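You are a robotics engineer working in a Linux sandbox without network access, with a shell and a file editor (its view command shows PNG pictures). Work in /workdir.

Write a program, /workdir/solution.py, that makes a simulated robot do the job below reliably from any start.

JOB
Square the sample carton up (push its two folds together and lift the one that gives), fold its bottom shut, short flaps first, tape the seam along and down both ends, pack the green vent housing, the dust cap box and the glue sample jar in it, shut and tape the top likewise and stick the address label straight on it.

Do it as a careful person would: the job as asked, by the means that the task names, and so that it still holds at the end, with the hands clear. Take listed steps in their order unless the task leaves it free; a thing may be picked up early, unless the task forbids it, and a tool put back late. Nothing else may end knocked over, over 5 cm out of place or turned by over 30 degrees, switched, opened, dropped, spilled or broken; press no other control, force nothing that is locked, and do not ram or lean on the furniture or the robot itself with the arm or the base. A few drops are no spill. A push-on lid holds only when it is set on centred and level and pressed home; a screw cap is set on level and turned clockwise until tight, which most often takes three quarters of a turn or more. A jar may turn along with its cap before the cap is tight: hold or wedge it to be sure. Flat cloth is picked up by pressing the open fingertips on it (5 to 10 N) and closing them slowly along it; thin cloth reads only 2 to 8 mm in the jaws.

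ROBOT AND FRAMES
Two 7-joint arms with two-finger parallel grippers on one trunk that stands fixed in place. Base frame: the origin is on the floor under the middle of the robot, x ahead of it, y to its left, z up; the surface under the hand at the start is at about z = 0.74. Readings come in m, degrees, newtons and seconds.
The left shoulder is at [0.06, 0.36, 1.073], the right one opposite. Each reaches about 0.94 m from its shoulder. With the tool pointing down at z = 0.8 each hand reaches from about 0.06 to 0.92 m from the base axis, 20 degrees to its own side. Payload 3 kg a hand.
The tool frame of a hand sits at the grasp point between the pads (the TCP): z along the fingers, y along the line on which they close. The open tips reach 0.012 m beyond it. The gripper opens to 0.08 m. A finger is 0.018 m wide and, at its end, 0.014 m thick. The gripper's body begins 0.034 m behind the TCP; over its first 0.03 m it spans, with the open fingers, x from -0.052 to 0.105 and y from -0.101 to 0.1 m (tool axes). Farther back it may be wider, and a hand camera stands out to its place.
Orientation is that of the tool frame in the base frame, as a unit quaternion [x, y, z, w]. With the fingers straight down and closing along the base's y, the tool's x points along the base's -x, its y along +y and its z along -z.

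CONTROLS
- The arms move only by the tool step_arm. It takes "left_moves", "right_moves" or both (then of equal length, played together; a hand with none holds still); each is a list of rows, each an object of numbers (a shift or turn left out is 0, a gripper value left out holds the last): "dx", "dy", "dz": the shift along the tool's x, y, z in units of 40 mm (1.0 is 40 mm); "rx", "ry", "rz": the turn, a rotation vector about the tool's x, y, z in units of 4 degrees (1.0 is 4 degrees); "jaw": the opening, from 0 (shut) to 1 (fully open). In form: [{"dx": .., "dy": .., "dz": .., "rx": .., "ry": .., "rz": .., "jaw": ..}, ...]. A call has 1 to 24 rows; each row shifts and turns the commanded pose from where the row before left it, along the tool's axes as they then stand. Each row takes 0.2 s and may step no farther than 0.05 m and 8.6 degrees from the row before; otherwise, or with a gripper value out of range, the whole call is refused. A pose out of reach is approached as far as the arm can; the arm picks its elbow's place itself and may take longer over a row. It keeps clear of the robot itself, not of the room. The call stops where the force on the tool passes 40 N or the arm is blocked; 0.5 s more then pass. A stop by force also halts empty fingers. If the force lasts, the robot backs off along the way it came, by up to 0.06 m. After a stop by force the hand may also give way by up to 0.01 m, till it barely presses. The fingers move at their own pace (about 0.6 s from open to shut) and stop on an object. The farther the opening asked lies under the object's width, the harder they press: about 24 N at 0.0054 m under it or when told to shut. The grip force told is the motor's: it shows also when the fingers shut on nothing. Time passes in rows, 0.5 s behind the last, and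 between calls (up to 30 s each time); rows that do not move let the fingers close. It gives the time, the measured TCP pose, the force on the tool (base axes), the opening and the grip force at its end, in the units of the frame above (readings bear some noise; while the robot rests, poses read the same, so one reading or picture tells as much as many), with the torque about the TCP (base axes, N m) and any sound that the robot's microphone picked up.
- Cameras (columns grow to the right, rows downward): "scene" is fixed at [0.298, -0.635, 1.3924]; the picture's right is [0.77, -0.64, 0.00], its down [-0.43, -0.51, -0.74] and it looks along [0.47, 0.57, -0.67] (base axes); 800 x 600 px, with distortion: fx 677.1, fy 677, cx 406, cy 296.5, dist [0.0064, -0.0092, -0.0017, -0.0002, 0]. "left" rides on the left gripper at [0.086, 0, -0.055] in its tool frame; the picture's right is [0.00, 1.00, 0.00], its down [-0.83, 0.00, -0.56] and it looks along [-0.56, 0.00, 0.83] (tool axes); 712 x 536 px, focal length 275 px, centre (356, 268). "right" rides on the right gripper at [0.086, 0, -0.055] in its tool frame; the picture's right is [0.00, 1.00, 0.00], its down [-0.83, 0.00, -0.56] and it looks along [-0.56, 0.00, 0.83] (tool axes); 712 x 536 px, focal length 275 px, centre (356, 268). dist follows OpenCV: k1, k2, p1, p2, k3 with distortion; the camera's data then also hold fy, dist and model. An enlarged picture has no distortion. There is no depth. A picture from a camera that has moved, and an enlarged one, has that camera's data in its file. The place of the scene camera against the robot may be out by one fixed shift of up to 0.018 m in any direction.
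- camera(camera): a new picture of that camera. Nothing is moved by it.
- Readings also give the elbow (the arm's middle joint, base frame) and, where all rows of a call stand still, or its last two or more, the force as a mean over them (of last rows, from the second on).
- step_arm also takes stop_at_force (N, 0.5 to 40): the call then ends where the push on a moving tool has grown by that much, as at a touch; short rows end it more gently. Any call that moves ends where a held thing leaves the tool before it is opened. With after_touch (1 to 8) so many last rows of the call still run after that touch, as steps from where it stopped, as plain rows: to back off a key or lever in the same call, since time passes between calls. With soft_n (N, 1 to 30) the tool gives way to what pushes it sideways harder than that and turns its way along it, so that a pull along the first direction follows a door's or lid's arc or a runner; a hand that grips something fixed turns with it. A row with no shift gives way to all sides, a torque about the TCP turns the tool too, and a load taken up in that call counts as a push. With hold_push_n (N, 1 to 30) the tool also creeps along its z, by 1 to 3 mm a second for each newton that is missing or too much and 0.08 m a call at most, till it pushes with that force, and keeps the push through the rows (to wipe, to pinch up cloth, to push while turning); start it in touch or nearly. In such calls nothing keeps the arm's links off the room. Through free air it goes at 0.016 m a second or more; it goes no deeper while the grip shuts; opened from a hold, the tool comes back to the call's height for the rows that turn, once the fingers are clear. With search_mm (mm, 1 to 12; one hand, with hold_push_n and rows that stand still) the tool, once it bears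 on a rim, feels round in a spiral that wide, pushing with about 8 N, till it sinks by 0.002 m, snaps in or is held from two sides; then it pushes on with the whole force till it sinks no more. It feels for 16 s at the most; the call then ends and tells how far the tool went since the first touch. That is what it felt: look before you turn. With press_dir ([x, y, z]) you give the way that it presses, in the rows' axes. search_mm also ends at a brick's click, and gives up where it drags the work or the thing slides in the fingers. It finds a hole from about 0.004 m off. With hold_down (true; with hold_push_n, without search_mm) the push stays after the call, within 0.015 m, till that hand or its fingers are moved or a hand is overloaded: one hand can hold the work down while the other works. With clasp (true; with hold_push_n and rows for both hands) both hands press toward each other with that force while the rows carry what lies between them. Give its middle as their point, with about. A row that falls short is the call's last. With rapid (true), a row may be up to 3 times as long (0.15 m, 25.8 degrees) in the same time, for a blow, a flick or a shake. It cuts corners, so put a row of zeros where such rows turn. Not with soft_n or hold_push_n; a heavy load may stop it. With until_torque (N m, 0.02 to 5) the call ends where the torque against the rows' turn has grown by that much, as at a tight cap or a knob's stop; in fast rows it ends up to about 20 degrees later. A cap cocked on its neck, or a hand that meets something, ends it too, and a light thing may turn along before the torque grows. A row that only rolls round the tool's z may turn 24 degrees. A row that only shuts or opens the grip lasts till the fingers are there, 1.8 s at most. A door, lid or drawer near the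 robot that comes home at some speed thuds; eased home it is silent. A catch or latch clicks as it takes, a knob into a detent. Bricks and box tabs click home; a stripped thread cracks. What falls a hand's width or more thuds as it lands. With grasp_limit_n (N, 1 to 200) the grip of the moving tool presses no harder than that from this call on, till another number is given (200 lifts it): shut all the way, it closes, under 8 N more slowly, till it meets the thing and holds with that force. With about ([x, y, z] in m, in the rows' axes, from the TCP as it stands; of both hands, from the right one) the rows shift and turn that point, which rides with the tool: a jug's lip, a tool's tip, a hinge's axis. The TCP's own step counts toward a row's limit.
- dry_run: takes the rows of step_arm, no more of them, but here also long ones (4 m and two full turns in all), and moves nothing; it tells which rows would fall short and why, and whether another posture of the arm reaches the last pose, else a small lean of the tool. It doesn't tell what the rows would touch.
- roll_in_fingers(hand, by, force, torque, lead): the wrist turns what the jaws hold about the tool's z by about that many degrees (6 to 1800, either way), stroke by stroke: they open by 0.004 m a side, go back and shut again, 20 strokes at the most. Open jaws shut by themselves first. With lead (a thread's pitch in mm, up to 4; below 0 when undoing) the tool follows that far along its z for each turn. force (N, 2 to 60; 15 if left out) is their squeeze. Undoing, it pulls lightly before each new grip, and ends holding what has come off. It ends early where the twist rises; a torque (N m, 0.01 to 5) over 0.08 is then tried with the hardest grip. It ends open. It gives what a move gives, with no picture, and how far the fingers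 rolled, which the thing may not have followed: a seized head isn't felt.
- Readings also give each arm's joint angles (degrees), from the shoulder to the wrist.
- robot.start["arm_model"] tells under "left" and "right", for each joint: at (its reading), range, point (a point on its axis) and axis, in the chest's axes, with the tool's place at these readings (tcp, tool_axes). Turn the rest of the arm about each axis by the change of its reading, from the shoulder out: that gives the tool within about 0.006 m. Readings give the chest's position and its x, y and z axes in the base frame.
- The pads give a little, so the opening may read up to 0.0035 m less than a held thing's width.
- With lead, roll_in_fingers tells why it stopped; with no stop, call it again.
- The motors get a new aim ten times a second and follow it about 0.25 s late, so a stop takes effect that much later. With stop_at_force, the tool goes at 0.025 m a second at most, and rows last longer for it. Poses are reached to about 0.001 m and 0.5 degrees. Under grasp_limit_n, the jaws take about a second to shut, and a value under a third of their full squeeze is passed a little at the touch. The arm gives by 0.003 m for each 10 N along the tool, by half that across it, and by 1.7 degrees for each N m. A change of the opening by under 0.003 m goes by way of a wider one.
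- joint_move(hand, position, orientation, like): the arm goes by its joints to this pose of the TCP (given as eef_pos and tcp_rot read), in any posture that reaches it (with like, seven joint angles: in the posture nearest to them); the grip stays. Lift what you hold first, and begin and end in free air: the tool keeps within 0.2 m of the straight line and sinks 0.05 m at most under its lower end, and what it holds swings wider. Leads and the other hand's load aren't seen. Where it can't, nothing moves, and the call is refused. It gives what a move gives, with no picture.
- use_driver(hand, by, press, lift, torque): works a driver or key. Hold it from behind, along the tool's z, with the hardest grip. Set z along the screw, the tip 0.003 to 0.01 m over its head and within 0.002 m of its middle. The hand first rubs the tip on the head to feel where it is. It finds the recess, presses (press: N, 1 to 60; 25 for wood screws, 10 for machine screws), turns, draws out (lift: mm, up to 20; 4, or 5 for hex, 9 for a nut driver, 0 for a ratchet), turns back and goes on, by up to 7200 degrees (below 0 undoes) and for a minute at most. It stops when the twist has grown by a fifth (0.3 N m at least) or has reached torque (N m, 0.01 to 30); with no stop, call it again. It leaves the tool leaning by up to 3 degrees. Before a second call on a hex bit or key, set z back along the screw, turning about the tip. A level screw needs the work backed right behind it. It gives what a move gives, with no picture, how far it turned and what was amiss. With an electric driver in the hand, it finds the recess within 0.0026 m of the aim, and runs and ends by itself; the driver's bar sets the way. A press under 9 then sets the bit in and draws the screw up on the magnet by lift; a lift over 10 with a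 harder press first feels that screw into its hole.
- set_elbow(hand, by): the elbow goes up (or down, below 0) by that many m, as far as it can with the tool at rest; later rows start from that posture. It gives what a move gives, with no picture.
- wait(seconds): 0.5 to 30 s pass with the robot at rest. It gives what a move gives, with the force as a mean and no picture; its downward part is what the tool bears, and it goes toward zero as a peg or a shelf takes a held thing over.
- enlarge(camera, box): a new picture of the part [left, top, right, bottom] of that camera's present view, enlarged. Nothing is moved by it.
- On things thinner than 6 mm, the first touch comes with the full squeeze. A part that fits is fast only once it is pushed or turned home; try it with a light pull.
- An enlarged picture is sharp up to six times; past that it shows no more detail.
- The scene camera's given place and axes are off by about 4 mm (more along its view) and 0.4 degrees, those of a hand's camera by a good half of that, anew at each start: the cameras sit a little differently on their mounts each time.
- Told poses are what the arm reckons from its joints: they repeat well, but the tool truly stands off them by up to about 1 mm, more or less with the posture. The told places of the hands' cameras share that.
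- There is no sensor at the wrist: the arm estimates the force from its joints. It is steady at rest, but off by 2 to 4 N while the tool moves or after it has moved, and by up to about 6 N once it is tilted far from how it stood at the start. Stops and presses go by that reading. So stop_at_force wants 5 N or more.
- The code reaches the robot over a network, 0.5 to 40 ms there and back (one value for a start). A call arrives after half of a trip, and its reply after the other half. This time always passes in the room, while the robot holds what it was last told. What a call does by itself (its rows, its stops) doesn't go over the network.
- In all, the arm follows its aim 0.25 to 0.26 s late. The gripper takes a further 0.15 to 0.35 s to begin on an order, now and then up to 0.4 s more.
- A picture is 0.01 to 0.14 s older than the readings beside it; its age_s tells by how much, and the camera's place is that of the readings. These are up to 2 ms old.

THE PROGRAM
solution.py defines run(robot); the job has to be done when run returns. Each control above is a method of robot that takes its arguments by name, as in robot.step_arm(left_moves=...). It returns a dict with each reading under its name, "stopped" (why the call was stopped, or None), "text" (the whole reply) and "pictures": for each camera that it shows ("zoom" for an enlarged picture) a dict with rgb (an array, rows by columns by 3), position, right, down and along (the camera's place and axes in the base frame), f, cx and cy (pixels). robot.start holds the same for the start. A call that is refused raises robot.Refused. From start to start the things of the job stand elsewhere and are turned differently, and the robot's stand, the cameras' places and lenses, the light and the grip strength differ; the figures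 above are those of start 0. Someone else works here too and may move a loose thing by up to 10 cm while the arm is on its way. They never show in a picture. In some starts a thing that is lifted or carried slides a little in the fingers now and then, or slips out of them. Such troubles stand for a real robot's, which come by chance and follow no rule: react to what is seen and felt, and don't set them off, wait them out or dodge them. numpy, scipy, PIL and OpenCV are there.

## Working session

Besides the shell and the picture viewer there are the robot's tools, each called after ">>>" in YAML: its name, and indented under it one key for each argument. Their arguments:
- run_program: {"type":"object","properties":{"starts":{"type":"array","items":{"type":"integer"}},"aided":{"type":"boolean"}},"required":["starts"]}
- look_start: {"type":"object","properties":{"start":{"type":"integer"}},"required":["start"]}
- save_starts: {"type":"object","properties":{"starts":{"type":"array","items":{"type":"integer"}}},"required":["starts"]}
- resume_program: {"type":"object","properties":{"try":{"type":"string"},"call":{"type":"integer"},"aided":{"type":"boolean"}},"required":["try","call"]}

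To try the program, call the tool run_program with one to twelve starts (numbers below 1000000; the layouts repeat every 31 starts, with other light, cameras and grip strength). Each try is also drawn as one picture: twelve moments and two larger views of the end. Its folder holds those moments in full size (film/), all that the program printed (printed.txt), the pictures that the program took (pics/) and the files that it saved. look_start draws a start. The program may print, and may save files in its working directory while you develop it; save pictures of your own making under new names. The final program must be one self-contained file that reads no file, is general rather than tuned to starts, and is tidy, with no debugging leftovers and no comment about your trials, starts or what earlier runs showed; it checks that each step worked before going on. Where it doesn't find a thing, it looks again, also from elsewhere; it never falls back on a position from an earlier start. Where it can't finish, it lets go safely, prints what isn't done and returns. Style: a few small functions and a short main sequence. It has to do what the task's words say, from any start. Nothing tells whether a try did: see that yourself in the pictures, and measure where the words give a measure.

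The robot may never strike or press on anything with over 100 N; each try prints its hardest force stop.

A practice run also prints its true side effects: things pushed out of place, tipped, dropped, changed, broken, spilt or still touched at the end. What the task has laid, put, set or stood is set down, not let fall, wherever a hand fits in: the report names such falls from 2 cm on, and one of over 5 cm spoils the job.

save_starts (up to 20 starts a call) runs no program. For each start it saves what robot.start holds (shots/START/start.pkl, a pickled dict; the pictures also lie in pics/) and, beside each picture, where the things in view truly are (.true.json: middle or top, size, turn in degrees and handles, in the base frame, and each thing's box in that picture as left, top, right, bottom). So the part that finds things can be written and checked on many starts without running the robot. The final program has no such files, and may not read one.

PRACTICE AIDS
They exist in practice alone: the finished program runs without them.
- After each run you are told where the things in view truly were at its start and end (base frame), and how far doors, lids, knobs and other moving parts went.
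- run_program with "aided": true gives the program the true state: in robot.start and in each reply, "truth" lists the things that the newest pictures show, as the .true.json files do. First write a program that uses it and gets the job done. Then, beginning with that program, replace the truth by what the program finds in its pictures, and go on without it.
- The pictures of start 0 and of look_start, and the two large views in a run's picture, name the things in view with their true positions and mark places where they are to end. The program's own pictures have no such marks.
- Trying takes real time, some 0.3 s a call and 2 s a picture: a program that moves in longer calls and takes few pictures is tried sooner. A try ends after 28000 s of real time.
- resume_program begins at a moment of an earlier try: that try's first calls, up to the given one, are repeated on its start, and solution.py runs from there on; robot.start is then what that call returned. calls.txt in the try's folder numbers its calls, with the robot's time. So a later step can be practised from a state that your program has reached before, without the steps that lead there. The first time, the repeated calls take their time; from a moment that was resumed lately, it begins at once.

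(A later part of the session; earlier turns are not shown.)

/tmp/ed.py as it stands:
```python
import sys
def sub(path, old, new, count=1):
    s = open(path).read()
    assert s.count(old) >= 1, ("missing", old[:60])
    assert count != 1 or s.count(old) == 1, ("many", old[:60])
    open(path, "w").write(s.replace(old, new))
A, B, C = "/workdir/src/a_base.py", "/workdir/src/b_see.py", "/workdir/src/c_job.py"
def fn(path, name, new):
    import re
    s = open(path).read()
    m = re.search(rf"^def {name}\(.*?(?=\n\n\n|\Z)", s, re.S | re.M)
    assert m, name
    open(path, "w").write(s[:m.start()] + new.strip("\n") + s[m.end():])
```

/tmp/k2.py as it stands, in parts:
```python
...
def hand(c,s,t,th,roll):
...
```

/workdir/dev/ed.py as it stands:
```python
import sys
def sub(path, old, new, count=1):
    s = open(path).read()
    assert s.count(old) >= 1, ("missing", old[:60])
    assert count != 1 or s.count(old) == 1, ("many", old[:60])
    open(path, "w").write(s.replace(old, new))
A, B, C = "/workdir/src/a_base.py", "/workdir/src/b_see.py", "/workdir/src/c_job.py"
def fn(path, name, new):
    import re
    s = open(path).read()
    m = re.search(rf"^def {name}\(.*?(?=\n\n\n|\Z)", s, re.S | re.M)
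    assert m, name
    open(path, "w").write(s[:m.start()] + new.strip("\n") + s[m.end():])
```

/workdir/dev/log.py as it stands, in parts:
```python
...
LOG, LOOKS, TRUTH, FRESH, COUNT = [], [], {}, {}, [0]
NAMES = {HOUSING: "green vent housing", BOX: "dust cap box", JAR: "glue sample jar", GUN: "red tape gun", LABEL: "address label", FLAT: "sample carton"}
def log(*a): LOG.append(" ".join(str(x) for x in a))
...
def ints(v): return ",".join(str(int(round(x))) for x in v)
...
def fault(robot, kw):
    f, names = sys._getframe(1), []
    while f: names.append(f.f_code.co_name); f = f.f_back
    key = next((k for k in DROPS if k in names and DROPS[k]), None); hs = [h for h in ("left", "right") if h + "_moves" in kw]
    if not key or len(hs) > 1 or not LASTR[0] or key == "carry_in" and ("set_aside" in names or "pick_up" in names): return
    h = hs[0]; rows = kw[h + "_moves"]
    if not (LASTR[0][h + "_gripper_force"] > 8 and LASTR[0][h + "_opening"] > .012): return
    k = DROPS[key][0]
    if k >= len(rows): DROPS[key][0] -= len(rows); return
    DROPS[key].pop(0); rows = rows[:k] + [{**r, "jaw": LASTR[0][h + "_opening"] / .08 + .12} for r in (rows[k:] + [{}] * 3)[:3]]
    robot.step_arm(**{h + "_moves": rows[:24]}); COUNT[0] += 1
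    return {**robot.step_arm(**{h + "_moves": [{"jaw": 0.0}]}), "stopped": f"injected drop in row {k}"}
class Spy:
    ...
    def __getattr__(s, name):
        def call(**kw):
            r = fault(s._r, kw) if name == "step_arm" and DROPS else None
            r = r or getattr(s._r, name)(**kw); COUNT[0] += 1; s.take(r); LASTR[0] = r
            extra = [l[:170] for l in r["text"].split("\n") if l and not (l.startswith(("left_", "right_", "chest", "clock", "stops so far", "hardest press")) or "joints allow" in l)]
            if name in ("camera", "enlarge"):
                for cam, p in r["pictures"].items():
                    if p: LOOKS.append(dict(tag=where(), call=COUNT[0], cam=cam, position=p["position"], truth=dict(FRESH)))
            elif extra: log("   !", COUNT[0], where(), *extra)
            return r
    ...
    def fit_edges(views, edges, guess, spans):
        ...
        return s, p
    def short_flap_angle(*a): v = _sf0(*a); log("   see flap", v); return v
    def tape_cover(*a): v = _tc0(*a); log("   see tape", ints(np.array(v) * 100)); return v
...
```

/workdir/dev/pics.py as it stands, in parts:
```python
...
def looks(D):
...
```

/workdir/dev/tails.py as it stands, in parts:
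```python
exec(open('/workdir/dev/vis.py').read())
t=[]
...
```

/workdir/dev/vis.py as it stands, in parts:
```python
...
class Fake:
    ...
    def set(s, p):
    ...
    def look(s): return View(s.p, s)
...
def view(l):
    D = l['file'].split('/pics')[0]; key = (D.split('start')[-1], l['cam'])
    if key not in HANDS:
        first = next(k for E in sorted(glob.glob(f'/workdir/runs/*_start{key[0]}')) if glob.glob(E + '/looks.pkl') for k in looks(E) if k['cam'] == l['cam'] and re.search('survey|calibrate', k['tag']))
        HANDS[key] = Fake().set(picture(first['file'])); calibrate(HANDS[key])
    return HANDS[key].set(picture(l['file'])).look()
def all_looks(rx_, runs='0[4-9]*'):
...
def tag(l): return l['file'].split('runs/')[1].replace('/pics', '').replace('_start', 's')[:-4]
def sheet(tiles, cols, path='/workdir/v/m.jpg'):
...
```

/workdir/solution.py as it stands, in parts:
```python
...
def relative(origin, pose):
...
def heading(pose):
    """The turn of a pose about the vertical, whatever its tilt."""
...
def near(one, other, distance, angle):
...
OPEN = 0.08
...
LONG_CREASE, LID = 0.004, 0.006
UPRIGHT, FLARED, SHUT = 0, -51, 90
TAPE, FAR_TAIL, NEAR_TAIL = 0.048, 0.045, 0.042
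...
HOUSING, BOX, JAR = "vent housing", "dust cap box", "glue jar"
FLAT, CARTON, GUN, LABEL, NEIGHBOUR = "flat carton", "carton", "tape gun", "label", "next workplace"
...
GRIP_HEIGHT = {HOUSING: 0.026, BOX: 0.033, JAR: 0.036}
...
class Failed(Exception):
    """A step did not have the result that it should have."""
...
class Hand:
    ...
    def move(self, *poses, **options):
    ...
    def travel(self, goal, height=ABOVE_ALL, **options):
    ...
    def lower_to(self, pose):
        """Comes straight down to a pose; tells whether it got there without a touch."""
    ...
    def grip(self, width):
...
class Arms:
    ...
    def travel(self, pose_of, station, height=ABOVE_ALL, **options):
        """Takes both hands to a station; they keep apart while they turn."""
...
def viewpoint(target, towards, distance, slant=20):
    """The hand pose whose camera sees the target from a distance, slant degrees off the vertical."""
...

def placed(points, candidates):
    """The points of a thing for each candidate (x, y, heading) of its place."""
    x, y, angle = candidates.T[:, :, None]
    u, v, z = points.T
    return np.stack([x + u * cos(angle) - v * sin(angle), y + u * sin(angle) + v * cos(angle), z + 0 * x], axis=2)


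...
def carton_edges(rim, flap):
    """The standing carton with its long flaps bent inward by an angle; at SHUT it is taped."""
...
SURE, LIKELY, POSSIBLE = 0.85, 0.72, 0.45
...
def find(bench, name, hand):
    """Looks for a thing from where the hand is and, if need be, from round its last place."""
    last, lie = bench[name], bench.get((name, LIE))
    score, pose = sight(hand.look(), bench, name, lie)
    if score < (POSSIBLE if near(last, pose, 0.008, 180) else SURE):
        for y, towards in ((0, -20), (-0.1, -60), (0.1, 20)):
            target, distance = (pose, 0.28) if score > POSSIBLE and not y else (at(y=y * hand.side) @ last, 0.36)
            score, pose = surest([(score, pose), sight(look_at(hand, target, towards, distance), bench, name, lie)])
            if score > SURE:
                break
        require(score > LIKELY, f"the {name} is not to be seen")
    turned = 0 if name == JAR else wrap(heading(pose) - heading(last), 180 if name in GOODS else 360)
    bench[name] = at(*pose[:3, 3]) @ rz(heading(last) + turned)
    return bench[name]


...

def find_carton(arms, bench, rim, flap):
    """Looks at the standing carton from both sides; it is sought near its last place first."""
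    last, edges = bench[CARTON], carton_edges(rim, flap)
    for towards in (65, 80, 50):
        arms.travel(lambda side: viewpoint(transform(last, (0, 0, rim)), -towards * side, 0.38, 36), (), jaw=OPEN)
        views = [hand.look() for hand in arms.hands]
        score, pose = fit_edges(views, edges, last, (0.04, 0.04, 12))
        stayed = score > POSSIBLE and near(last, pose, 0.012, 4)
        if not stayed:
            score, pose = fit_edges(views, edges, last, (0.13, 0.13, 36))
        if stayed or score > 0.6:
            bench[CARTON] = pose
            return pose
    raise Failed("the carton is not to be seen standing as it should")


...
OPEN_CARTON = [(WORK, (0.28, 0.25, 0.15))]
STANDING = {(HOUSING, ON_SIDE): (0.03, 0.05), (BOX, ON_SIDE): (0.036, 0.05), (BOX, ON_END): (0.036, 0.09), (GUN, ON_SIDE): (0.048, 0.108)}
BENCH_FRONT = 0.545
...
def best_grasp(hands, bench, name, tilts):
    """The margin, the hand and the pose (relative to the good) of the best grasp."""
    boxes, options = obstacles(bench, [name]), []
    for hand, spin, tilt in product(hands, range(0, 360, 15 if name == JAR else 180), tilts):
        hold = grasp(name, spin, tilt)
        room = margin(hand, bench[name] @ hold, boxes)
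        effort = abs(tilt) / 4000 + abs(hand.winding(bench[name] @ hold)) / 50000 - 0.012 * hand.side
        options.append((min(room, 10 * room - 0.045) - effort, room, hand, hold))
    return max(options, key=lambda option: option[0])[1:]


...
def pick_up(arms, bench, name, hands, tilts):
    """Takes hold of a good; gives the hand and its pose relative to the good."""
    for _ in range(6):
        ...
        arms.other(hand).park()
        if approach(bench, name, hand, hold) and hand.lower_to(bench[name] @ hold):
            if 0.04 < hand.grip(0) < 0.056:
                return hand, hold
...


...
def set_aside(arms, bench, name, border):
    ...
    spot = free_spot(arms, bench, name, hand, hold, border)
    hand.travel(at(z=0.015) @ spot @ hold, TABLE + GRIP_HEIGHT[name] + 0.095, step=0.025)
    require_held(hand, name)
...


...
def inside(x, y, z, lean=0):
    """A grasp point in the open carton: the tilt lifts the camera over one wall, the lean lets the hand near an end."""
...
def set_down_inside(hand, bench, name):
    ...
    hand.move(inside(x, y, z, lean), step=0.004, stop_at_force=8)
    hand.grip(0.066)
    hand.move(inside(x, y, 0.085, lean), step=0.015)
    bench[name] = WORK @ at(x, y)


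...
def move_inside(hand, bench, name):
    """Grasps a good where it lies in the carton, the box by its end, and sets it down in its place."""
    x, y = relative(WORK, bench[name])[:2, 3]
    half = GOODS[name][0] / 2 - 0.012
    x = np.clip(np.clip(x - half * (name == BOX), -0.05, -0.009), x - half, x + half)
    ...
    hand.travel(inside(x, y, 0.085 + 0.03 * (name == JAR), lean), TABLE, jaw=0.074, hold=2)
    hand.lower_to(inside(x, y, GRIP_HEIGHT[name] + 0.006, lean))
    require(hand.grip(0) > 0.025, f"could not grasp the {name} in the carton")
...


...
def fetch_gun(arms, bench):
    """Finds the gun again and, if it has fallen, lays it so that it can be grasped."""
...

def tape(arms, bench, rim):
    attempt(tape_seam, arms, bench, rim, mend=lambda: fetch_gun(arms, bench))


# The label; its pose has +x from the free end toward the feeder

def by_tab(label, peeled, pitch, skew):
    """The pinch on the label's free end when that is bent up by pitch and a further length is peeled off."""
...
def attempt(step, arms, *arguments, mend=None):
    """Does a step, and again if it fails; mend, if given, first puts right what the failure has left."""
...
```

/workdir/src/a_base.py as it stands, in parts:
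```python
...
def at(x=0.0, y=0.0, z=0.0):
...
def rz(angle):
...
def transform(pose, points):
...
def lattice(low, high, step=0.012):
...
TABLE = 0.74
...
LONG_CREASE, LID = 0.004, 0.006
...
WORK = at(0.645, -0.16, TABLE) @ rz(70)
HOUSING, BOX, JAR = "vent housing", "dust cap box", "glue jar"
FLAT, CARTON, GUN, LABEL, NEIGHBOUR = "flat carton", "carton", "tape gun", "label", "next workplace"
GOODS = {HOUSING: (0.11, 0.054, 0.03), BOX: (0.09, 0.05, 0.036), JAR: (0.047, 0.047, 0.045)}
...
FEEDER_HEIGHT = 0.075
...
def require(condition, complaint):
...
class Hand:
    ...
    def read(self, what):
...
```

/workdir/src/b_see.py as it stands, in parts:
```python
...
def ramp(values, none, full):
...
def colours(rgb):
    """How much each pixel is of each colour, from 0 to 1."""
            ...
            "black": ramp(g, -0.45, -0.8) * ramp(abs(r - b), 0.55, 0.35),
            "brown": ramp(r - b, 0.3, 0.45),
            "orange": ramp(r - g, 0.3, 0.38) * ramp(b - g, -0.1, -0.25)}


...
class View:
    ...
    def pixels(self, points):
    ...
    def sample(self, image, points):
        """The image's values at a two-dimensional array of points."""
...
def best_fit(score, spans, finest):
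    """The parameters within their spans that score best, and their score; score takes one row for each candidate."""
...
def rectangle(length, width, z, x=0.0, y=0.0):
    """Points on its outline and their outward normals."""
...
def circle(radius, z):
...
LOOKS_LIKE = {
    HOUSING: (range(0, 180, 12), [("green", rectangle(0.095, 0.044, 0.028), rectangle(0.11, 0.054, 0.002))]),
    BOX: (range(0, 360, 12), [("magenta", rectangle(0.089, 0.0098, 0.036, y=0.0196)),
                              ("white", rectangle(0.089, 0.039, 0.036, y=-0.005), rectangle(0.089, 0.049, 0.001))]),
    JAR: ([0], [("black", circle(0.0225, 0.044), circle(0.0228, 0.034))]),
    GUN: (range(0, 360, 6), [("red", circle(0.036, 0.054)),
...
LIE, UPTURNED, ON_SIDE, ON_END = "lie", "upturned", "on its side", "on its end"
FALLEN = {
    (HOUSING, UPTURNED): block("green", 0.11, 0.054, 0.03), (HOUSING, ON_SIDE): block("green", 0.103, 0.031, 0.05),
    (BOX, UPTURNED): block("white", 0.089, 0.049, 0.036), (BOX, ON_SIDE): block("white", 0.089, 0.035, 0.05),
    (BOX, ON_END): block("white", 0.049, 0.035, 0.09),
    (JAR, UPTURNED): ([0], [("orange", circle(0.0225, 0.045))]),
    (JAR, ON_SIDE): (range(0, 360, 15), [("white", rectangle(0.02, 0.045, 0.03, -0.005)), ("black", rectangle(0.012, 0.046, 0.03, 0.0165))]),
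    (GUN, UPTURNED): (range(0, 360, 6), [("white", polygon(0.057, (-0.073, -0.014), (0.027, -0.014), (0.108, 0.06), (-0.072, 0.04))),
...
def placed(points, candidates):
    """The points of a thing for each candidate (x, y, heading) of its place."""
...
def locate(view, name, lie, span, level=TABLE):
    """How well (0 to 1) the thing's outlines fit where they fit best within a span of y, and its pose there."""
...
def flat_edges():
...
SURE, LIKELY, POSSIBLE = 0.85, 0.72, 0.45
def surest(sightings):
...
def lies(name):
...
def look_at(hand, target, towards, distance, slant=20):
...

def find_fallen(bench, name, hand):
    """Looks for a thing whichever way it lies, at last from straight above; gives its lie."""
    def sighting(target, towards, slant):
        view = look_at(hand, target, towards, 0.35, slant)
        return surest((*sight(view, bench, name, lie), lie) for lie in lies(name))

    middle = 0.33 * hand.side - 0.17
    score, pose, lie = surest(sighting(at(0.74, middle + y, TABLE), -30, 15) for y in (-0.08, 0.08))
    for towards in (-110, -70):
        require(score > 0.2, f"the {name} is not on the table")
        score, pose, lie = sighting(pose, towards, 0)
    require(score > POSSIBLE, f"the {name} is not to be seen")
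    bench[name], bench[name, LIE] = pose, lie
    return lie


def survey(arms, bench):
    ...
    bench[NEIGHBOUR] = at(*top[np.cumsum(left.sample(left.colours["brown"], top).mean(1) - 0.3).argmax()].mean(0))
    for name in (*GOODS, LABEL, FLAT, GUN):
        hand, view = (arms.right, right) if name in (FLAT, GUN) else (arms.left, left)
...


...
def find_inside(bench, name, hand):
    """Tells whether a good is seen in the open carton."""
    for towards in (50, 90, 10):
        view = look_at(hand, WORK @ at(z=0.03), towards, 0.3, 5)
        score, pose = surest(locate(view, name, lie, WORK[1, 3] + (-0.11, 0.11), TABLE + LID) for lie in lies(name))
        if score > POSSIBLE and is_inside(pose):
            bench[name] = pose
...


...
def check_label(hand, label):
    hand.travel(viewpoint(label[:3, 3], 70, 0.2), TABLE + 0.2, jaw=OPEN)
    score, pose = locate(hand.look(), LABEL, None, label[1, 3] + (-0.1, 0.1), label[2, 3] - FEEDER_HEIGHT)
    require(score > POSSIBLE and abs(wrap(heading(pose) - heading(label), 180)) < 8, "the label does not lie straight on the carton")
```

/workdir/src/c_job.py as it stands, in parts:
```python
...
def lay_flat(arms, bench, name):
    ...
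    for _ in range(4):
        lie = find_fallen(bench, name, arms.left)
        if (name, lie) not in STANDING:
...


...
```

```bash
cd /workdir && cat > /tmp/v.py <<'E'
exec(open('/workdir/dev/vis.py').read())
L=all_looks('look_at<sighting left','078*'); T=[]
seen=set()
for l in L:
    for n in GOODS:
        t=l['truth'].get(NAMES[n])
        if t and t['tilt']>20:
            k=(l['file'].split('/pics')[0],n,round(t['centre'][0],2),round(t['centre'][1],2))
            v=view(l); c=v.pixels(np.array(t['centre']))
            if 60<c[0]<650 and 60<c[1]<400 and sum(1 for s in seen if s[0]==k)<4:
                seen.add((k,l['call'])); im=cv2.resize(cv2.getRectSubPix(v.rgb,(120,120),tuple(map(float,c))),(240,240),interpolation=cv2.INTER_CUBIC)
                cv2.putText(im,f"{tag(l)[4:9]} {l['call']} {t['tilt']} {t['yaw']}",(2,12),0,.4,(0,255,255)); T.append(im)
print(len(L),len(T)); sheet(T[:24],6)
E
python3 /tmp/v.py
```

```text
76 35
```

View /workdir/v/m.jpg

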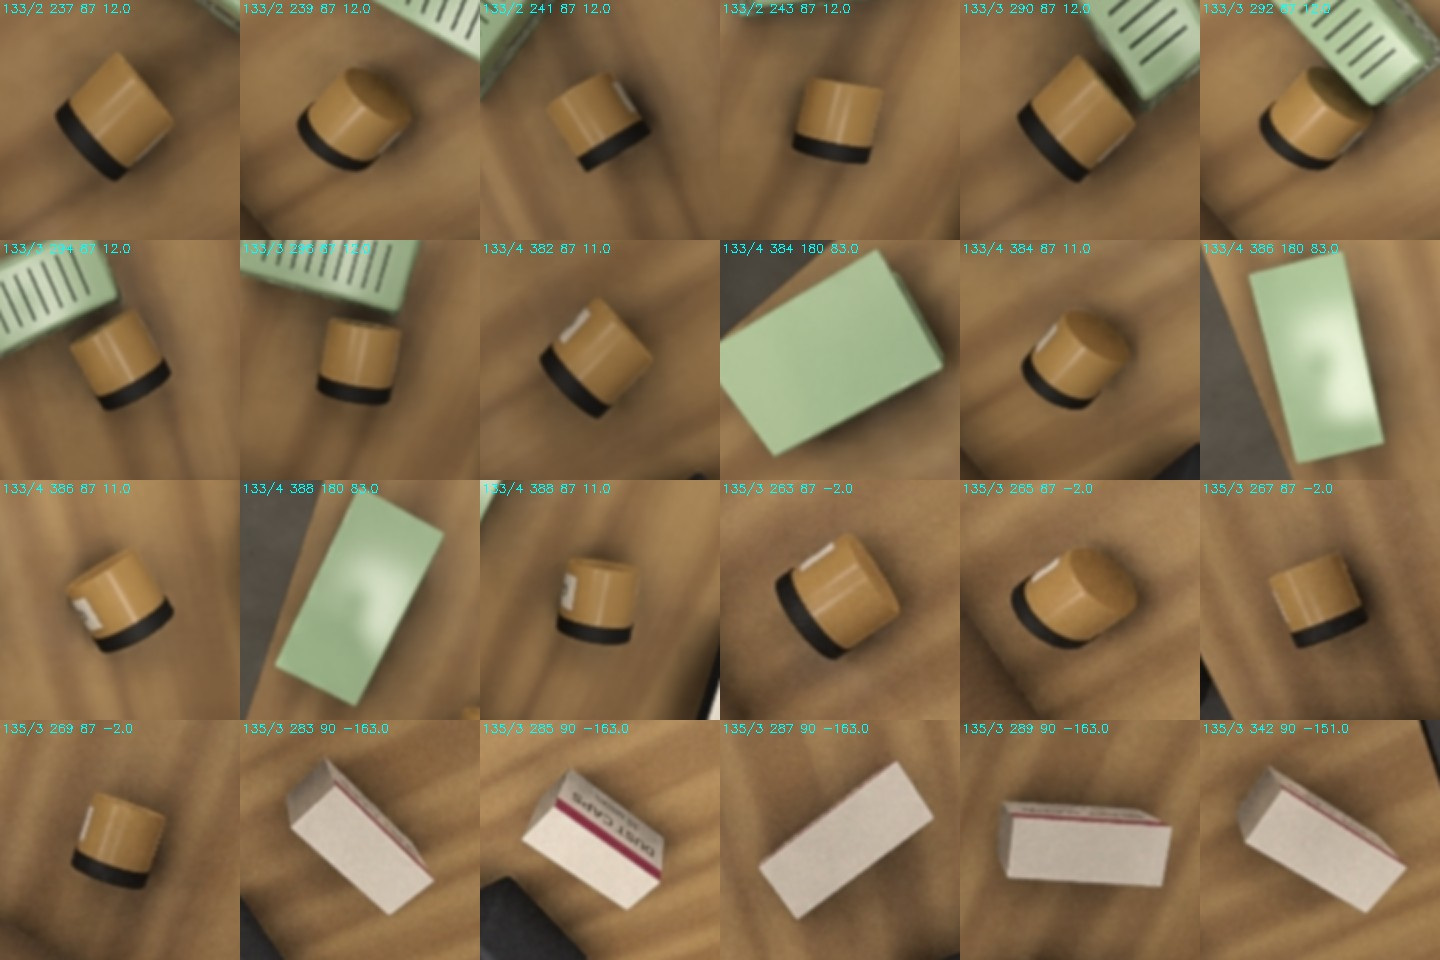

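```bash
cd /workdir && ls runs/078_start133; cat runs/078_start133/printed.txt | tail -5; cat > /tmp/v.py <<'E'
exec(open('/workdir/dev/vis.py').read())
L=all_looks('look_at<sighting left','078*'); T=[]
seen=set()
for l in L:
    n=JAR; t=l['truth'].get(NAMES[n])
    if t and t['tilt']>20:
        k=(l['file'].split('/pics')[0],n,round(t['centre'][0],2),round(t['centre'][1],2))
        v=view(l); c=v.pixels(np.array(t['centre']))
        if 60<c[0]<650 and 60<c[1]<400 and sum(1 for s in seen if s[0]==k)<3:
            seen.add((k,l['call'])); r,g,b=np.log((v.rgb+4)/116).transpose(2,0,1)
            im=np.float32(np.dstack([ramp(r-b,.5,1)]*3)*255)
            im=cv2.resize(cv2.getRectSubPix(im,(120,120),tuple(map(float,c))),(200,200),interpolation=cv2.INTER_CUBIC); T.append(im)
            print(tag(l),t,(r-b)[int(c[1]),int(c[0])].round(2),(r-g)[int(c[1]),int(c[0])].round(2))
sheet(T[:12],6)
E
python3 /tmp/v.py | cut -c1-260
```

```text
aims.pkl
calls.txt
film
film.png
log.txt
looks.pkl
pics
printed.txt
solution.py
078s133/277_left {'name': 'glue sample jar', 'centre': [0.665, 0.079, 0.763], 'size': [0.047, 0.047, 0.045], 'yaw': 12.0, 'tilt': 87, 'foot_top_z': [0.731, 0.795]} 0.71 0.24
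078s133/279_left {'name': 'glue sample jar', 'centre': [0.665, 0.079, 0.763], 'size': [0.047, 0.047, 0.045], 'yaw': 12.0, 'tilt': 87, 'foot_top_z': [0.731, 0.795]} 0.67 0.23
078s133/281_left {'name': 'glue sample jar', 'centre': [0.665, 0.079, 0.763], 'size': [0.047, 0.047, 0.045], 'yaw': 12.0, 'tilt': 87, 'foot_top_z': [0.731, 0.795]} 0.76 0.26
078s133/333_left {'name': 'glue sample jar', 'centre': [0.664, 0.078, 0.763], 'size': [0.047, 0.047, 0.045], 'yaw': 12.0, 'tilt': 87, 'foot_top_z': [0.73, 0.795]} 0.64 0.22
078s133/335_left {'name': 'glue sample jar', 'centre': [0.664, 0.078, 0.763], 'size': [0.047, 0.047, 0.045], 'yaw': 12.0, 'tilt': 87, 'foot_top_z': [0.73, 0.795]} 0.59 0.21
078s133/337_left {'name': 'glue sample jar', 'centre': [0.664, 0.078, 0.763], 'size': [0.047, 0.047, 0.045], 'yaw': 12.0, 'tilt': 87, 'foot_top_z': [0.73, 0.795]} 0.52 0.19
078s133/429_left {'name': 'glue sample jar', 'centre': [0.693, 0.081, 0.763], 'size': [0.047, 0.047, 0.045], 'yaw': 11.0, 'tilt': 87, 'foot_top_z': [0.729, 0.797]} 0.61 0.22
078s133/431_left {'name': 'glue sample jar', 'centre': [0.693, 0.081, 0.763], 'size': [0.047, 0.047, 0.045], 'yaw': 11.0, 'tilt': 87, 'foot_top_z': [0.729, 0.797]} 0.63 0.22
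078s133/433_left {'name': 'glue sample jar', 'centre': [0.693, 0.081, 0.763], 'size': [0.047, 0.047, 0.045], 'yaw': 11.0, 'tilt': 87, 'foot_top_z': [0.729, 0.797]} 0.57 0.21
078s135/303_left {'name': 'glue sample jar', 'centre': [0.638, 0.034, 0.763], 'size': [0.047, 0.047, 0.045], 'yaw': -2.0, 'tilt': 87, 'foot_top_z': [0.729, 0.797]} 0.59 0.22
078s135/305_left {'name': 'glue sample jar', 'centre': [0.638, 0.034, 0.763], 'size': [0.047, 0.047, 0.045], 'yaw': -2.0, 'tilt': 87, 'foot_top_z': [0.729, 0.797]} 0.57 0.22
078s135/307_left {'name': 'glue sample jar', 'centre': [0.638, 0.034, 0.763], 'size': [0.047, 0.047, 0.045], 'yaw': -2.0, 'tilt': 87, 'foot_top_z': [0.729, 0.797]} 0.8 0.26
078s135/419_left {'name': 'glue sample jar', 'centre': [0.638, 0.014, 0.763], 'size': [0.047, 0.047, 0.045], 'yaw': -2.0, 'tilt': 87, 'foot_top_z': [0.729, 0.797]} 0.54 0.21
078s135/421_left {'name': 'glue sample jar', 'centre': [0.638, 0.014, 0.763], 'size': [0.047, 0.047, 0.045], 'yaw': -2.0, 'tilt': 87, 'foot_top_z': [0.729, 0.797]} 0.66 0.24
078s135/424_left {'name': 'glue sample jar', 'centre': [0.638, 0.014, 0.763], 'size': [0.047, 0.047, 0.045], 'yaw': -2.0, 'tilt': 87, 'foot_top_z': [0.729, 0.797]} 0.69 0.24
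```

View /workdir/v/m.jpg

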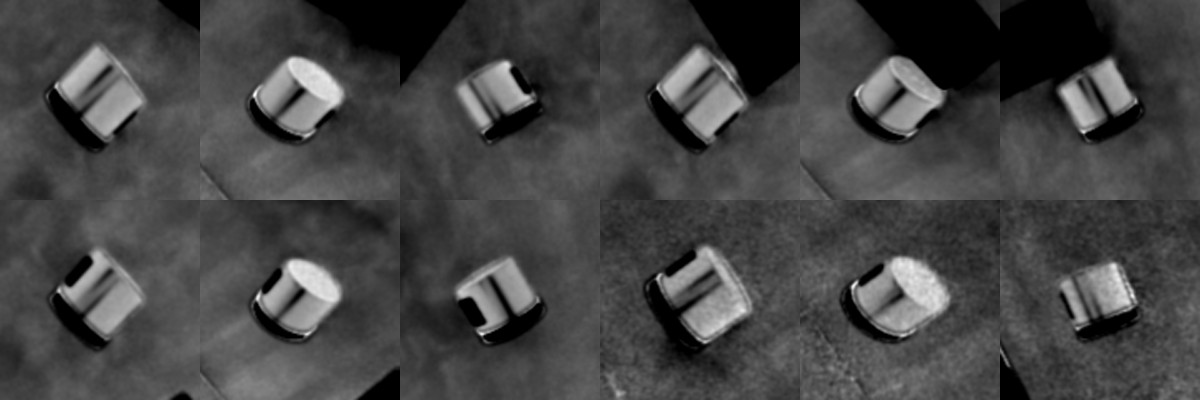

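```bash
cd /workdir && cat > /tmp/e.py <<'E'
exec(open('/workdir/dev/ed.py').read())
sub(B,'''            "brown": ramp(r - b, 0.3, 0.45),
''','''            "brown": ramp(r - b, 0.3, 0.45), "amber": ramp(r - b, 0.7, 0.78) * ramp(r - g, 0.5, 0.4),
''')
sub(B,'''    (JAR, UPTURNED): ([0], [("orange", circle(0.0225, 0.045))]),
    (JAR, ON_SIDE): (range(0, 360, 15), [("white", rectangle(0.02, 0.045, 0.03, -0.005)), ("black", rectangle(0.012, 0.046, 0.03, 0.0165))]),''',
'''    (JAR, UPTURNED): ([0], [("amber", circle(0.0215, 0.045), circle(0.0215, 0.012))]),
    (JAR, ON_SIDE): (range(0, 360, 15), [(colour, *(rectangle(length, 0.044, z, x) for z in (0.035, 0.023, 0.044)))
                                         for colour, length, x in (("amber", 0.034, -0.005), ("black", 0.011, 0.017))]),''')
fn(B,'locate','''def locate(views, name, lie, spots, tolerance=0.005):
    """How well (0 to 1) the thing's outlines fit at the spot where they fit best, and its pose there."""
    headings, parts = FALLEN[name, lie] if lie else LOOKS_LIKE[name]
    level = spots[0, 2]

    def fit(candidates, band):
        def stands_out(view, colour, outline):
            inner, outer = (view.sample(view.colours[colour], placed(outline[:, 0] + way * outline[:, 1] + (0, 0, level), candidates))
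                            for way in (-band, band))
            return inner * (1 - outer)

        return np.mean([np.max([stands_out(view, colour, outline) for outline in outlines], 0).mean(1)
                        for view, (colour, *outlines) in product(views, parts)], 0)

    colour, outline = parts[0][:2]
    coloured = cv2.dilate(views[-1].colours[colour], np.ones((131 if colour == "magenta" else 7,) * 2))
    spots = spots[views[-1].sample(coloured, spots[None] + (0, 0, outline[0, 0, 2]))[0] > 0.5]
    if not len(spots):
        return 0, at()
    candidates = [spots * (1, 1, 0) + (0, 0, angle) for angle in headings]
    start = np.vstack(candidates)[np.argmax([fit(some, 0.006) for some in candidates])]
    shift, _ = best_fit(lambda shifts: sum(fit(start + shifts, band) for band in (0.001, 0.0025, 0.004)), (0.012, 0.012, 12), 0.0003)
    x, y, angle = start + shift
    return fit(np.array([(x, y, angle)]), tolerance)[0], at(x, y, level) @ rz(angle)
''')
fn(B,'sight','''def spots_for(bench, name):
    """Where on the table a thing may lie."""
    first, last = (-0.92, -0.18) if name == GUN else (-0.18, bench[NEIGHBOUR][1, 3] + 0.07)
    spots = lattice((0.53, first, TABLE), (0.98, last, TABLE), 0.008)
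    return spots[np.linalg.norm(spots - transform(bench[LABEL], (0.026, 0, 0)), axis=1) > 0.07] if name in GOODS else spots


def sight(view, bench, name, lie=None):
    if name == FLAT:
        return fit_edges([view], flat_edges(), at(0.69, bench[FLAT][1, 3] if FLAT in bench else -0.22), (0.15, 0.2, 56))
    return locate([view], name, lie, spots_for(bench, name))
''')
fn(B,'find_fallen','''def find_fallen(bench, name, hand):
    """Looks for a thing whichever way it lies, first over the table and then round it; gives its lie."""
    def sighting(views, tolerance):
        return surest((*locate(views, name, lie, spots_for(bench, name), tolerance), lie) for lie in lies(name))

    views = [look_at(hand, at(0.74, 0.33 * hand.side - 0.17 + y, TABLE), -30, 0.35, 15) for y in (-0.08, 0.08)]
    score, pose, _, view = surest((*sighting([view], 0.005), view) for view in views)
    views = [view]
    for towards in (-110, -70):
        require(score > 0.2, f"the {name} is not on the table")
        views.append(look_at(hand, pose, towards, 0.35, 0))
        score, pose, _ = sighting(views[-1:], 0.005)
    require(score > POSSIBLE, f"the {name} is not to be seen")
    _, bench[name], bench[name, LIE] = sighting(views, 0.004 if name == GUN else 0.002)
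    return bench[name, LIE]
''')
sub(B,'for name in (*GOODS, LABEL, FLAT, GUN):','for name in (LABEL, *GOODS, FLAT, GUN):')
sub(B,'''    for towards in (50, 90, 10):
        view = look_at(hand, WORK @ at(z=0.03), towards, 0.3, 5)
        score, pose = surest(locate(view, name, lie, WORK[1, 3] + (-0.11, 0.11), TABLE + LID) for lie in lies(name))
''','''    floor = transform(WORK, lattice((-0.06, -0.1, LID), (0.06, 0.1, LID), 0.008))
    for towards in (50, 90, 10):
        view = look_at(hand, WORK @ at(z=0.03), towards, 0.3, 5)
        score, pose = surest(locate([view], name, lie, floor) for lie in lies(name))
''')
sub(B,'''locate(hand.look(), LABEL, None, label[1, 3] + (-0.1, 0.1), label[2, 3] - FEEDER_HEIGHT)''','''locate([hand.look()], LABEL, None, transform(label, lattice((-0.08, -0.05, -FEEDER_HEIGHT), (0.08, 0.05, -FEEDER_HEIGHT), 0.008)))''')
E
python3 /tmp/e.py; cat > dev/t_fall.py <<'E'
exec(open('/workdir/dev/vis.py').read())
import os
for D in sorted(glob.glob('/workdir/runs/'+sys.argv[1])):
    L=[l for l in looks(D) if re.search('look_at<(sighting|find_fallen|<listcomp>)',l['tag'])]
    lines=open(D+'/log.txt').read().split('\n'); bl=[l for l in lines if l.startswith('==')][-1]
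    bench={k:at(v[0],v[1],TABLE)@rz(v[2]) for k,v in eval(bl[bl.index('{'):]).items()}
    names={}; n=0
    for l in lines:
        if l.startswith('#'): n=int(l.split()[0][1:])
        m=re.match(r'   see (vent housing|dust cap box|glue jar|tape gun)',l)
        if m: names[n+1]=m[1]
    i=0
    while i+3<len(L):
        G=L[i:i+4]; name=names.get(G[0]['call'])
        if any(names.get(g['call'])!=name for g in G) or G[3]['call']-G[0]['call']>12: i+=1; continue
        i+=4
        if not re.search(sys.argv[2],name): continue
        V=[view(g) for g in G]; t0=time.time()
        first=[surest((*locate([v],name,lie,spots_for(bench,name)),lie) for lie in lies(name)) for v in V[:2]]
        k=int(first[1][0]>first[0][0]); t=next((g['truth'][NAMES[name]] for g in G[::-1] if NAMES[name] in g['truth']),None)
        if not t: continue
        R=[(*locate([V[k]]+V[2:],name,lie,spots_for(bench,name),.004 if name==GUN else .002),lie) for lie in lies(name)]; b=surest(R)
        print(D[-3:],G[0]['call'],name,'tilt',t['tilt'],'| first',round(first[k][0],2),first[k][2],ints((first[k][1][:2,3]-t['centre'][:2])*1000),'| joint',b[2],ints((b[1][:2,3]-t['centre'][:2])*1000),[round(float(r[0]),2) for r in R],f'{time.time()-t0:.0f}s')
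E
python3 dev/t_fall.py '078*' '.'
```

```text
127 24 vent housing tilt 0 | first 0.98 None 1,0 | joint None 1,0 [0.86, 0.7, 0.47] 1s
127 120 tape gun tilt 90 | first 0.58 on its side -43,-3 | joint on its side -48,8 [0.22, 0.36, 0.57] 3s
127 133 tape gun tilt 0 | first 0.97 None -38,-6 | joint None -39,-5 [0.77, 0.38, 0.35] 3s
127 155 tape gun tilt 0 | first 0.91 None -39,-5 | joint None -39,-4 [0.8, 0.36, 0.37] 2s
133 86 tape gun tilt 176 | first 0.75 upturned 15,-42 | joint upturned 6,-29 [0.21, 0.73, 0.31] 2s
133 100 tape gun tilt 176 | first 0.84 upturned -1,-32 | joint upturned -1,-31 [0.18, 0.81, 0.25] 2s
133 118 tape gun tilt 0 | first 0.97 None 38,2 | joint None 38,2 [0.84, 0.42, 0.33] 2s
133 141 tape gun tilt 0 | first 0.9 None -37,13 | joint None -37,13 [0.88, 0.43, 0.28] 2s
133 156 tape gun tilt 0 | first 0.89 None -40,2 | joint None -40,2 [0.82, 0.26, 0.38] 2s
133 185 tape gun tilt 0 | first 1.0 None 0,37 | joint None 0,38 [0.82, 0.27, 0.33] 2s
133 199 tape gun tilt 0 | first 0.85 None 0,38 | joint None 0,38 [0.8, 0.27, 0.38] 2s
133 217 tape gun tilt 0 | first 0.93 None 37,3 | joint None 38,3 [0.81, 0.44, 0.35] 2s
133 237 glue jar tilt 87 | first 0.93 on its side -1,-2 | joint on its side -2,-1 [0.27, 0.43, 0.76] 1s
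133 257 dust cap box tilt 0 | first 0.97 None 0,-1 | joint None -1,0 [0.85, 0.76, 0.66, 0.38] 1s
133 270 dust cap box tilt 0 | first 0.98 None -1,-2 | joint None -1,-1 [0.88, 0.71, 0.49, 0.43] 1s
133 290 vent housing tilt 0 | first 1.0 None -2,-2 | joint None -1,-1 [0.94, 0.92, 0.62] 1s
133 303 glue jar tilt 87 | first 0.91 on its side 0,-2 | joint on its side 0,-1 [0.29, 0.51, 0.74] 1s
133 323 dust cap box tilt 0 | first 1.0 on its side -8,-1 | joint None -1,-1 [0.84, 0.7, 0.59, 0.33] 1s
133 336 dust cap box tilt 0 | first 1.0 on its side -8,-1 | joint None -1,-1 [0.85, 0.7, 0.57, 0.35] 1s
133 349 dust cap box tilt 0 | first 1.0 on its side -8,-2 | joint None -1,-1 [0.84, 0.69, 0.56, 0.31] 1s
133 362 dust cap box tilt 0 | first 1.0 on its side -8,-1 | joint None -1,-1 [0.84, 0.69, 0.57, 0.35] 1s
133 382 vent housing tilt 180 | first 1.0 None -5,-8 | joint upturned -1,-1 [0.54, 0.94, 0.58] 1s
135 124 tape gun tilt 176 | first 0.82 upturned -28,-10 | joint upturned -29,-10 [0.23, 0.81, 0.26] 2s
135 138 tape gun tilt 176 | first 0.83 upturned -30,-16 | joint upturned -28,-15 [0.22, 0.83, 0.26] 2s
135 156 tape gun tilt 0 | first 0.99 None 36,1 | joint None 37,2 [0.85, 0.26, 0.33] 2s
135 179 tape gun tilt 0 | first 0.9 None -34,17 | joint None -34,19 [0.85, 0.26, 0.31] 2s
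135 229 tape gun tilt 0 | first 0.89 None -35,17 | joint None -33,19 [0.81, 0.31, 0.33] 2s
135 263 glue jar tilt 87 | first 0.96 upturned 1,9 | joint on its side 1,-1 [0.24, 0.48, 0.66] 1s
135 283 dust cap box tilt 90 | first 0.99 on its side 0,0 | joint on its side 0,-1 [0.0, 0.53, 0.9, 0.39] 1s
135 303 vent housing tilt 0 | first 1.0 None -1,0 | joint upturned -1,-1 [0.91, 0.92, 0.6] 1s
135 316 glue jar tilt 87 | first 0.94 upturned 0,7 | joint on its side 1,0 [0.2, 0.47, 0.61] 1s
135 329 dust cap box tilt 90 | first 1.0 on its side 0,0 | joint on its side -1,-1 [0.0, 0.5, 0.91, 0.39] 1s
135 342 dust cap box tilt 90 | first 1.0 on its side -1,0 | joint on its side -1,-1 [0.0, 0.38, 0.91, 0.41] 1s
135 355 dust cap box tilt 90 | first 1.0 on its side -1,-1 | joint on its side -1,-1 [0.0, 0.55, 0.96, 0.44] 1s
135 375 vent housing tilt 0 | first 1.0 upturned -2,-2 | joint upturned -1,-1 [0.9, 0.91, 0.61] 1s
```

```bash
cd /workdir && ./fl 078_start135 280 362 'topple' | grep -v " see " | head -40; ./fl 078_start127 118 140 'topple' | grep -v " see "
```

```text
   TRUE dust cap box [0.829, 0.113, 0.765] -163.0 90 True
   ! 299 grip<drop_good heard: thud
   TRUE vent housing [0.634, 0.141, 0.755] -180.0 0 True
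   X drop_good no room to grasp the glue jar
   TROUBLE no room to grasp the glue jar
   TRUE glue jar [0.638, 0.034, 0.763] -2.0 87 True
   X drop_good no room to grasp the dust cap box
   TROUBLE no room to grasp the dust cap box
#337 602s travel L[841,72,828] e1,1,-1 F2,-1,1 o0.0
#338 607s topple L[823,126,803] e-1,0,0 F1,-1,0 o0.0
#339 608s topple L[839,70,859] e-1,-1,0 F1,1,0 o0.0
#350 624s travel L[837,108,828] e0,0,0 F0,0,-1 o0.0
#351 629s topple L[809,159,803] e0,0,0 F2,-2,0 o0.0
#352 630s topple L[837,108,859] e1,0,0 F1,0,0 o0.0
   TRUE dust cap box [0.799, 0.178, 0.765] -150.0 90 True
#128 267s travel R[614,-376,888] e1,0,0 F1,-1,0 o0.0
#130 274s topple R[632,-271,850] e0,0,0 F0,-2,2 o0.0
#131 276s topple R[613,-376,918] e0,0,0 F0,0,1 o0.0
   ! 141 travel<slide stopped in row 22 (right hand): the force on the tool passed its limit at 40 N (the readings are from after 
```

```bash
cd /workdir && cat > /tmp/e.py <<'E'
exec(open('/workdir/dev/ed.py').read())
sub(B,'''

def placed(points''','''GRASPED_HIGHER = {(BOX, ON_SIDE): 0.012, (JAR, ON_SIDE): -0.006}


def placed(points''')
sub(B,'at(x, y, level) @ rz(angle)','at(x, y, level + GRASPED_HIGHER.get((name, lie), 0)) @ rz(angle)')
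sub(B,'''def spots_for(''','''def is_round(bench, name):
    return name == JAR and bench.get((JAR, LIE)) != ON_SIDE


def spots_for(''')
sub(B,'turned = 0 if name == JAR else','turned = 0 if is_round(bench, name) else')
sub(B,'''        score, pose = surest(locate([view], name, lie, floor) for lie in lies(name))
''','''        score, pose = max((locate([view], name, lie, floor) for lie in lies(name)), key=lambda sighting: min(sighting[0], LIKELY))
''')
fn(B,'find_carton','''def find_carton(arms, bench, rim, *flaps):
    """Looks at the standing carton from both sides; it is sought near its last place first."""
    def sighting(spans):
        return surest(fit_edges(views, carton_edges(rim, flap), last, spans) for flap in flaps)

    last = bench[CARTON]
    for towards in (65, 80, 50):
        arms.travel(lambda side: viewpoint(transform(last, (0, 0, rim)), -towards * side, 0.38, 36), (), jaw=OPEN)
        views = [hand.look() for hand in arms.hands]
        score, pose = sighting((0.04, 0.04, 12))
        stayed = score > POSSIBLE and near(last, pose, 0.012, 4)
        if not stayed:
            score, pose = sighting((0.13, 0.13, 36))
        if stayed or score > 0.6:
            bench[CARTON] = pose
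            return pose
    raise Failed("the carton is not to be seen standing as it should")
''')
sub(A,'UPRIGHT, FLARED, SHUT = 0, -51, 90','UPRIGHT, FLARED, AJAR, SHUT = 0, -51, 54, 90')
sub(C,'range(0, 360, 15 if name == JAR else 180)','range(0, 360, 15 if is_round(bench, name) else 90 if name == JAR else 180)')
sub(C,'(BOX, ON_SIDE): (0.036, 0.05), ','')
sub(C,'if 0.04 < hand.grip(0) < 0.056','if 0.03 < hand.grip(0) < 0.056')
sub(C,'hand.travel(at(z=0.015) @ spot @ hold,','hand.travel(at(z=0.025) @ spot @ hold,')
sub(C,'''    hand.grip(0.066)
    hand.move(inside(x, y, 0.085, lean), step=0.015)
    bench[name] = WORK @ at(x, y)
''','''    hand.grip(0.066)
    bench[name] = WORK @ at(x, y, hand.aim[2, 3] - TABLE - GRIP_HEIGHT[name] + 0.002)
    hand.move(inside(x, y, 0.085, lean), step=0.015)
''')
sub(C,'''    x, y = relative(WORK, bench[name])[:2, 3]
    half''','''    x, y, z = relative(WORK, bench[name])[:3, 3]
    half''')
sub(C,'hand.lower_to(inside(x, y, GRIP_HEIGHT[name] + 0.006, lean))','hand.lower_to(inside(x, y, z + GRIP_HEIGHT[name], lean))')
fn(C,'tape','''def tape(arms, bench, rim):
    def mend():
        fetch_gun(arms, bench)
        find_carton(arms, bench, rim, AJAR, SHUT)

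    attempt(tape_seam, arms, bench, rim, mend=mend)
''')
s=open('/workdir/dev/log.py').read()
s=s.replace('''    def short_flap_angle(*a)''','''    _ff0, _fi0 = find_fallen, find_inside
    def told(bench, name): t = TRUTH.get(NAMES[name]); return f"at {ints(bench[name][:3, 3] * 1000)},{heading(bench[name]):.0f}" + (f" true {ints(np.array(t['centre']) * 1000)},{t['yaw']:.0f} tilt {t['tilt']}" if t else "")
    def find_fallen(bench, name, hand): v = _ff0(bench, name, hand); log("   FALLEN", name, v, told(bench, name)); return v
    def find_inside(bench, name, hand): v = _fi0(bench, name, hand); log("   inside" if v else "   NOT INSIDE", name, told(bench, name), "rel", ints(relative(WORK, bench[name])[:2, 3] * 1000)); return v
    def short_flap_angle(*a)''')
s=s.replace('''            if name in ("camera", "enlarge"):''','''            if name == "joint_move": log("   JOINT_MOVE", COUNT[0], kw["hand"], ints(r[kw["hand"] + "_joint angles"]))
            if name in ("camera", "enlarge"):''')
open('/workdir/dev/log.py','w').write(s)
s=open('/workdir/sm').read().replace("TROUBLE|FAILED","TROUBLE|FALLEN|NOT INSIDE|JOINT|FAILED"); open('/workdir/sm','w').write(s)
E
python3 /tmp/e.py; ./mk see && python3 -m pyflakes solution.py 2>/dev/null | head; timeout 500 python3 dev/plan.py "[0,5,9]" 2>&1 | tail -8
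```

```text
  File "<string>", line 1459, in attempt
  File "<string>", line 842, in set_aside
  File "/workdir/dev/plan.py", line 35, in pick
    m, h, a = S["best_grasp"](hands, bench, name, slants); out.append(f"{'P' if len(slants) == 1 else h.name[0]}{name[-3:]}{m*1000:.0f}"); return pk(arms, bench, name, hands, slants)
                                                                                                                                                  ~~^^^^^^^^^^^^^^^^^^^^^^^^^^^^^^^^^^
  File "<string>", line 826, in pick_up
  File "<string>", line 218, in park
AttributeError: type object 'R' has no attribute 'joint_move'
```

```bash
cd /workdir && grep -n "joint angles" dev/plan.py | cut -c1-300; sed -i 's/"_joint angles": \[0\] \* 7/"_joint angles": [-12,-8,-8,130,-2,58,-65]/; s/"_joint angles": \[0\]/"_joint angles": [-12,-8,-8,130,-2,58,-65]/' dev/plan.py; timeout 500 python3 dev/plan.py "[0,5,9]" 2>&1 | tail -4 | cut -c1-250
```

```text
                                                                                                                                                  ~~^^^^^^^^^^^^^^^^^^^^^^^^^^^^^^^^^^
  File "<string>", line 826, in pick_up
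  File "<string>", line 218, in park
AttributeError: type object 'R' has no attribute 'joint_move'
```

```bash
cd /workdir && grep -n "_gripper_force" dev/plan.py | cut -c1-400; sed -i 's/h + "_gripper_force"/h + "_joint angles": [-12,-8,-8,130,-2,58,-65], h + "_gripper_force"/' dev/plan.py; timeout 500 python3 dev/plan.py "[0,5,9]" 2>&1 | tail -4 | cut -c1-250; sed -n 1,30p dev/plan.py | cut -c1-220
```

```text
                                                                                                                                                  ~~^^^^^^^^^^^^^^^^^^^^^^^^^^^^^^^^^^
  File "<string>", line 826, in pick_up
  File "<string>", line 218, in park
AttributeError: type object 'R' has no attribute 'joint_move'
# goods planner alone, on all layouts (+ jitter); draws them
import sys, numpy as np, pickle, cv2, time
K = {}; exec(open('/workdir/dev/mock.py').read(), K); exec(open('/workdir/dev/lay.py').read(), K)
S = {}; exec("".join(open('/workdir/' + f).read() for f in ("src/a_base.py", "src/b_see.py", "src/c_job.py", "dev/log.py")), S)
globals().update({k: S[k] for k in ("at", "rz", "GOODS", "transform", "TABLE")})
def bench_of(n):
    d = K["layout"](n); c, y = K["flat"](d); d["sample carton"] = dict(centre=c, yaw=y)
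    d.update(pickle.load(open('/workdir/dev/guns.pkl', 'rb')).get(n, {})); d.setdefault("red tape gun", dict(centre=[.8, c[1] - .46, .769], yaw=0))
    b = {k: S["true_pose"](k, d) for k in S["NAMES"]}; b[S["NEIGHBOUR"]] = at(.71, EDGE[n], TABLE); return b
EDGE = pickle.load(open('/workdir/dev/edges.pkl', 'rb'))
def draw(bench, title):
    im = np.full((200, 300, 3), 255, np.uint8); px = lambda P: np.int32([[(.45 - p[1]) * 450, (.95 - p[0]) * 450] for p in P])
    box = lambda P, s: px(transform(P, [(a * s[0] / 2, b * s[1] / 2, 0) for a, b in ((1, 1), (1, -1), (-1, -1), (-1, 1))]))
    for P, s in S["obstacles"](bench, GOODS): cv2.polylines(im, [box(P, s)], True, (0, 0, 0))
    cv2.polylines(im, [box(bench[S["FLAT"]] @ at(0, -.08), (.26, .4))], True, (0, 120, 200))
    for (k, s), col in zip(GOODS.items(), ((0, 160, 0), (200, 0, 200), (0, 60, 120))):
        if k in bench: cv2.fillPoly(im, [box(bench[k], s)], col)
    cv2.polylines(im, [px([(.54, -1), (.54, 1)]), px([(0, bench[S["NEIGHBOUR"]][1, 3]), (1, bench[S["NEIGHBOUR"]][1, 3])]), px([(0, 0), (1, 0)])], False, (180, 180, 180)); cv2.putText(im, title, (2, 14), 0, .5, (0, 0, 25
    return im

def random_bench(seed):
    r = np.random.default_rng(seed); b = bench_of(seed % 31); y0 = transform(b[S["FLAT"]], (0, .12, 0))[1]
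    for k in GOODS: del b[k]
    for k in GOODS:
        while 1:
            P = at(r.uniform(.58, .8), y0 + r.uniform(.04, .33), TABLE) @ rz(r.uniform(0, 360)); f = S["footprint"](P, k)
            if S["clearance"](f, S["obstacles"](b)[:-1] + [(b[S["FLAT"]] @ at(0, -.08), (.26, .4, .1))]) > .015 and f[:, 0].min() > .545 and f[:, 1].max() < b[S["NEIGHBOUR"]][1, 3] - .01: b[k] = P; break
    return b
def simulate(b):
    class R: start = {h + k: v for h in ("left", "right") for k, v in (("_eef_pos", [.6, 0, 1]), ("_tcp_rot", [0, 1, 0, 0]), ("_opening", .05))}
```

```bash
cd /workdir && sed -i 's/("_opening", .05))/("_opening", .05), ("_joint angles", [-12,-8,-8,130,-2,58,-65]))/' dev/plan.py; sed -i 's/^def simulate(b):/S["Hand"].park = lambda self: None\ndef simulate(b):/' dev/plan.py;  timeout 500 python3 dev/plan.py "[0,5,9]" 2>&1 | tail -4 | cut -c1-250; ./mk see
```

```text
0 ling20 ljar20 | Ping20 Pbox20 Pjar20
5 lbox20 ljar20 | Ping20 Pbox19 Pjar20
9 ljar20 | Ping20 Pbox20 Pjar20
moves 5 bad 0
```

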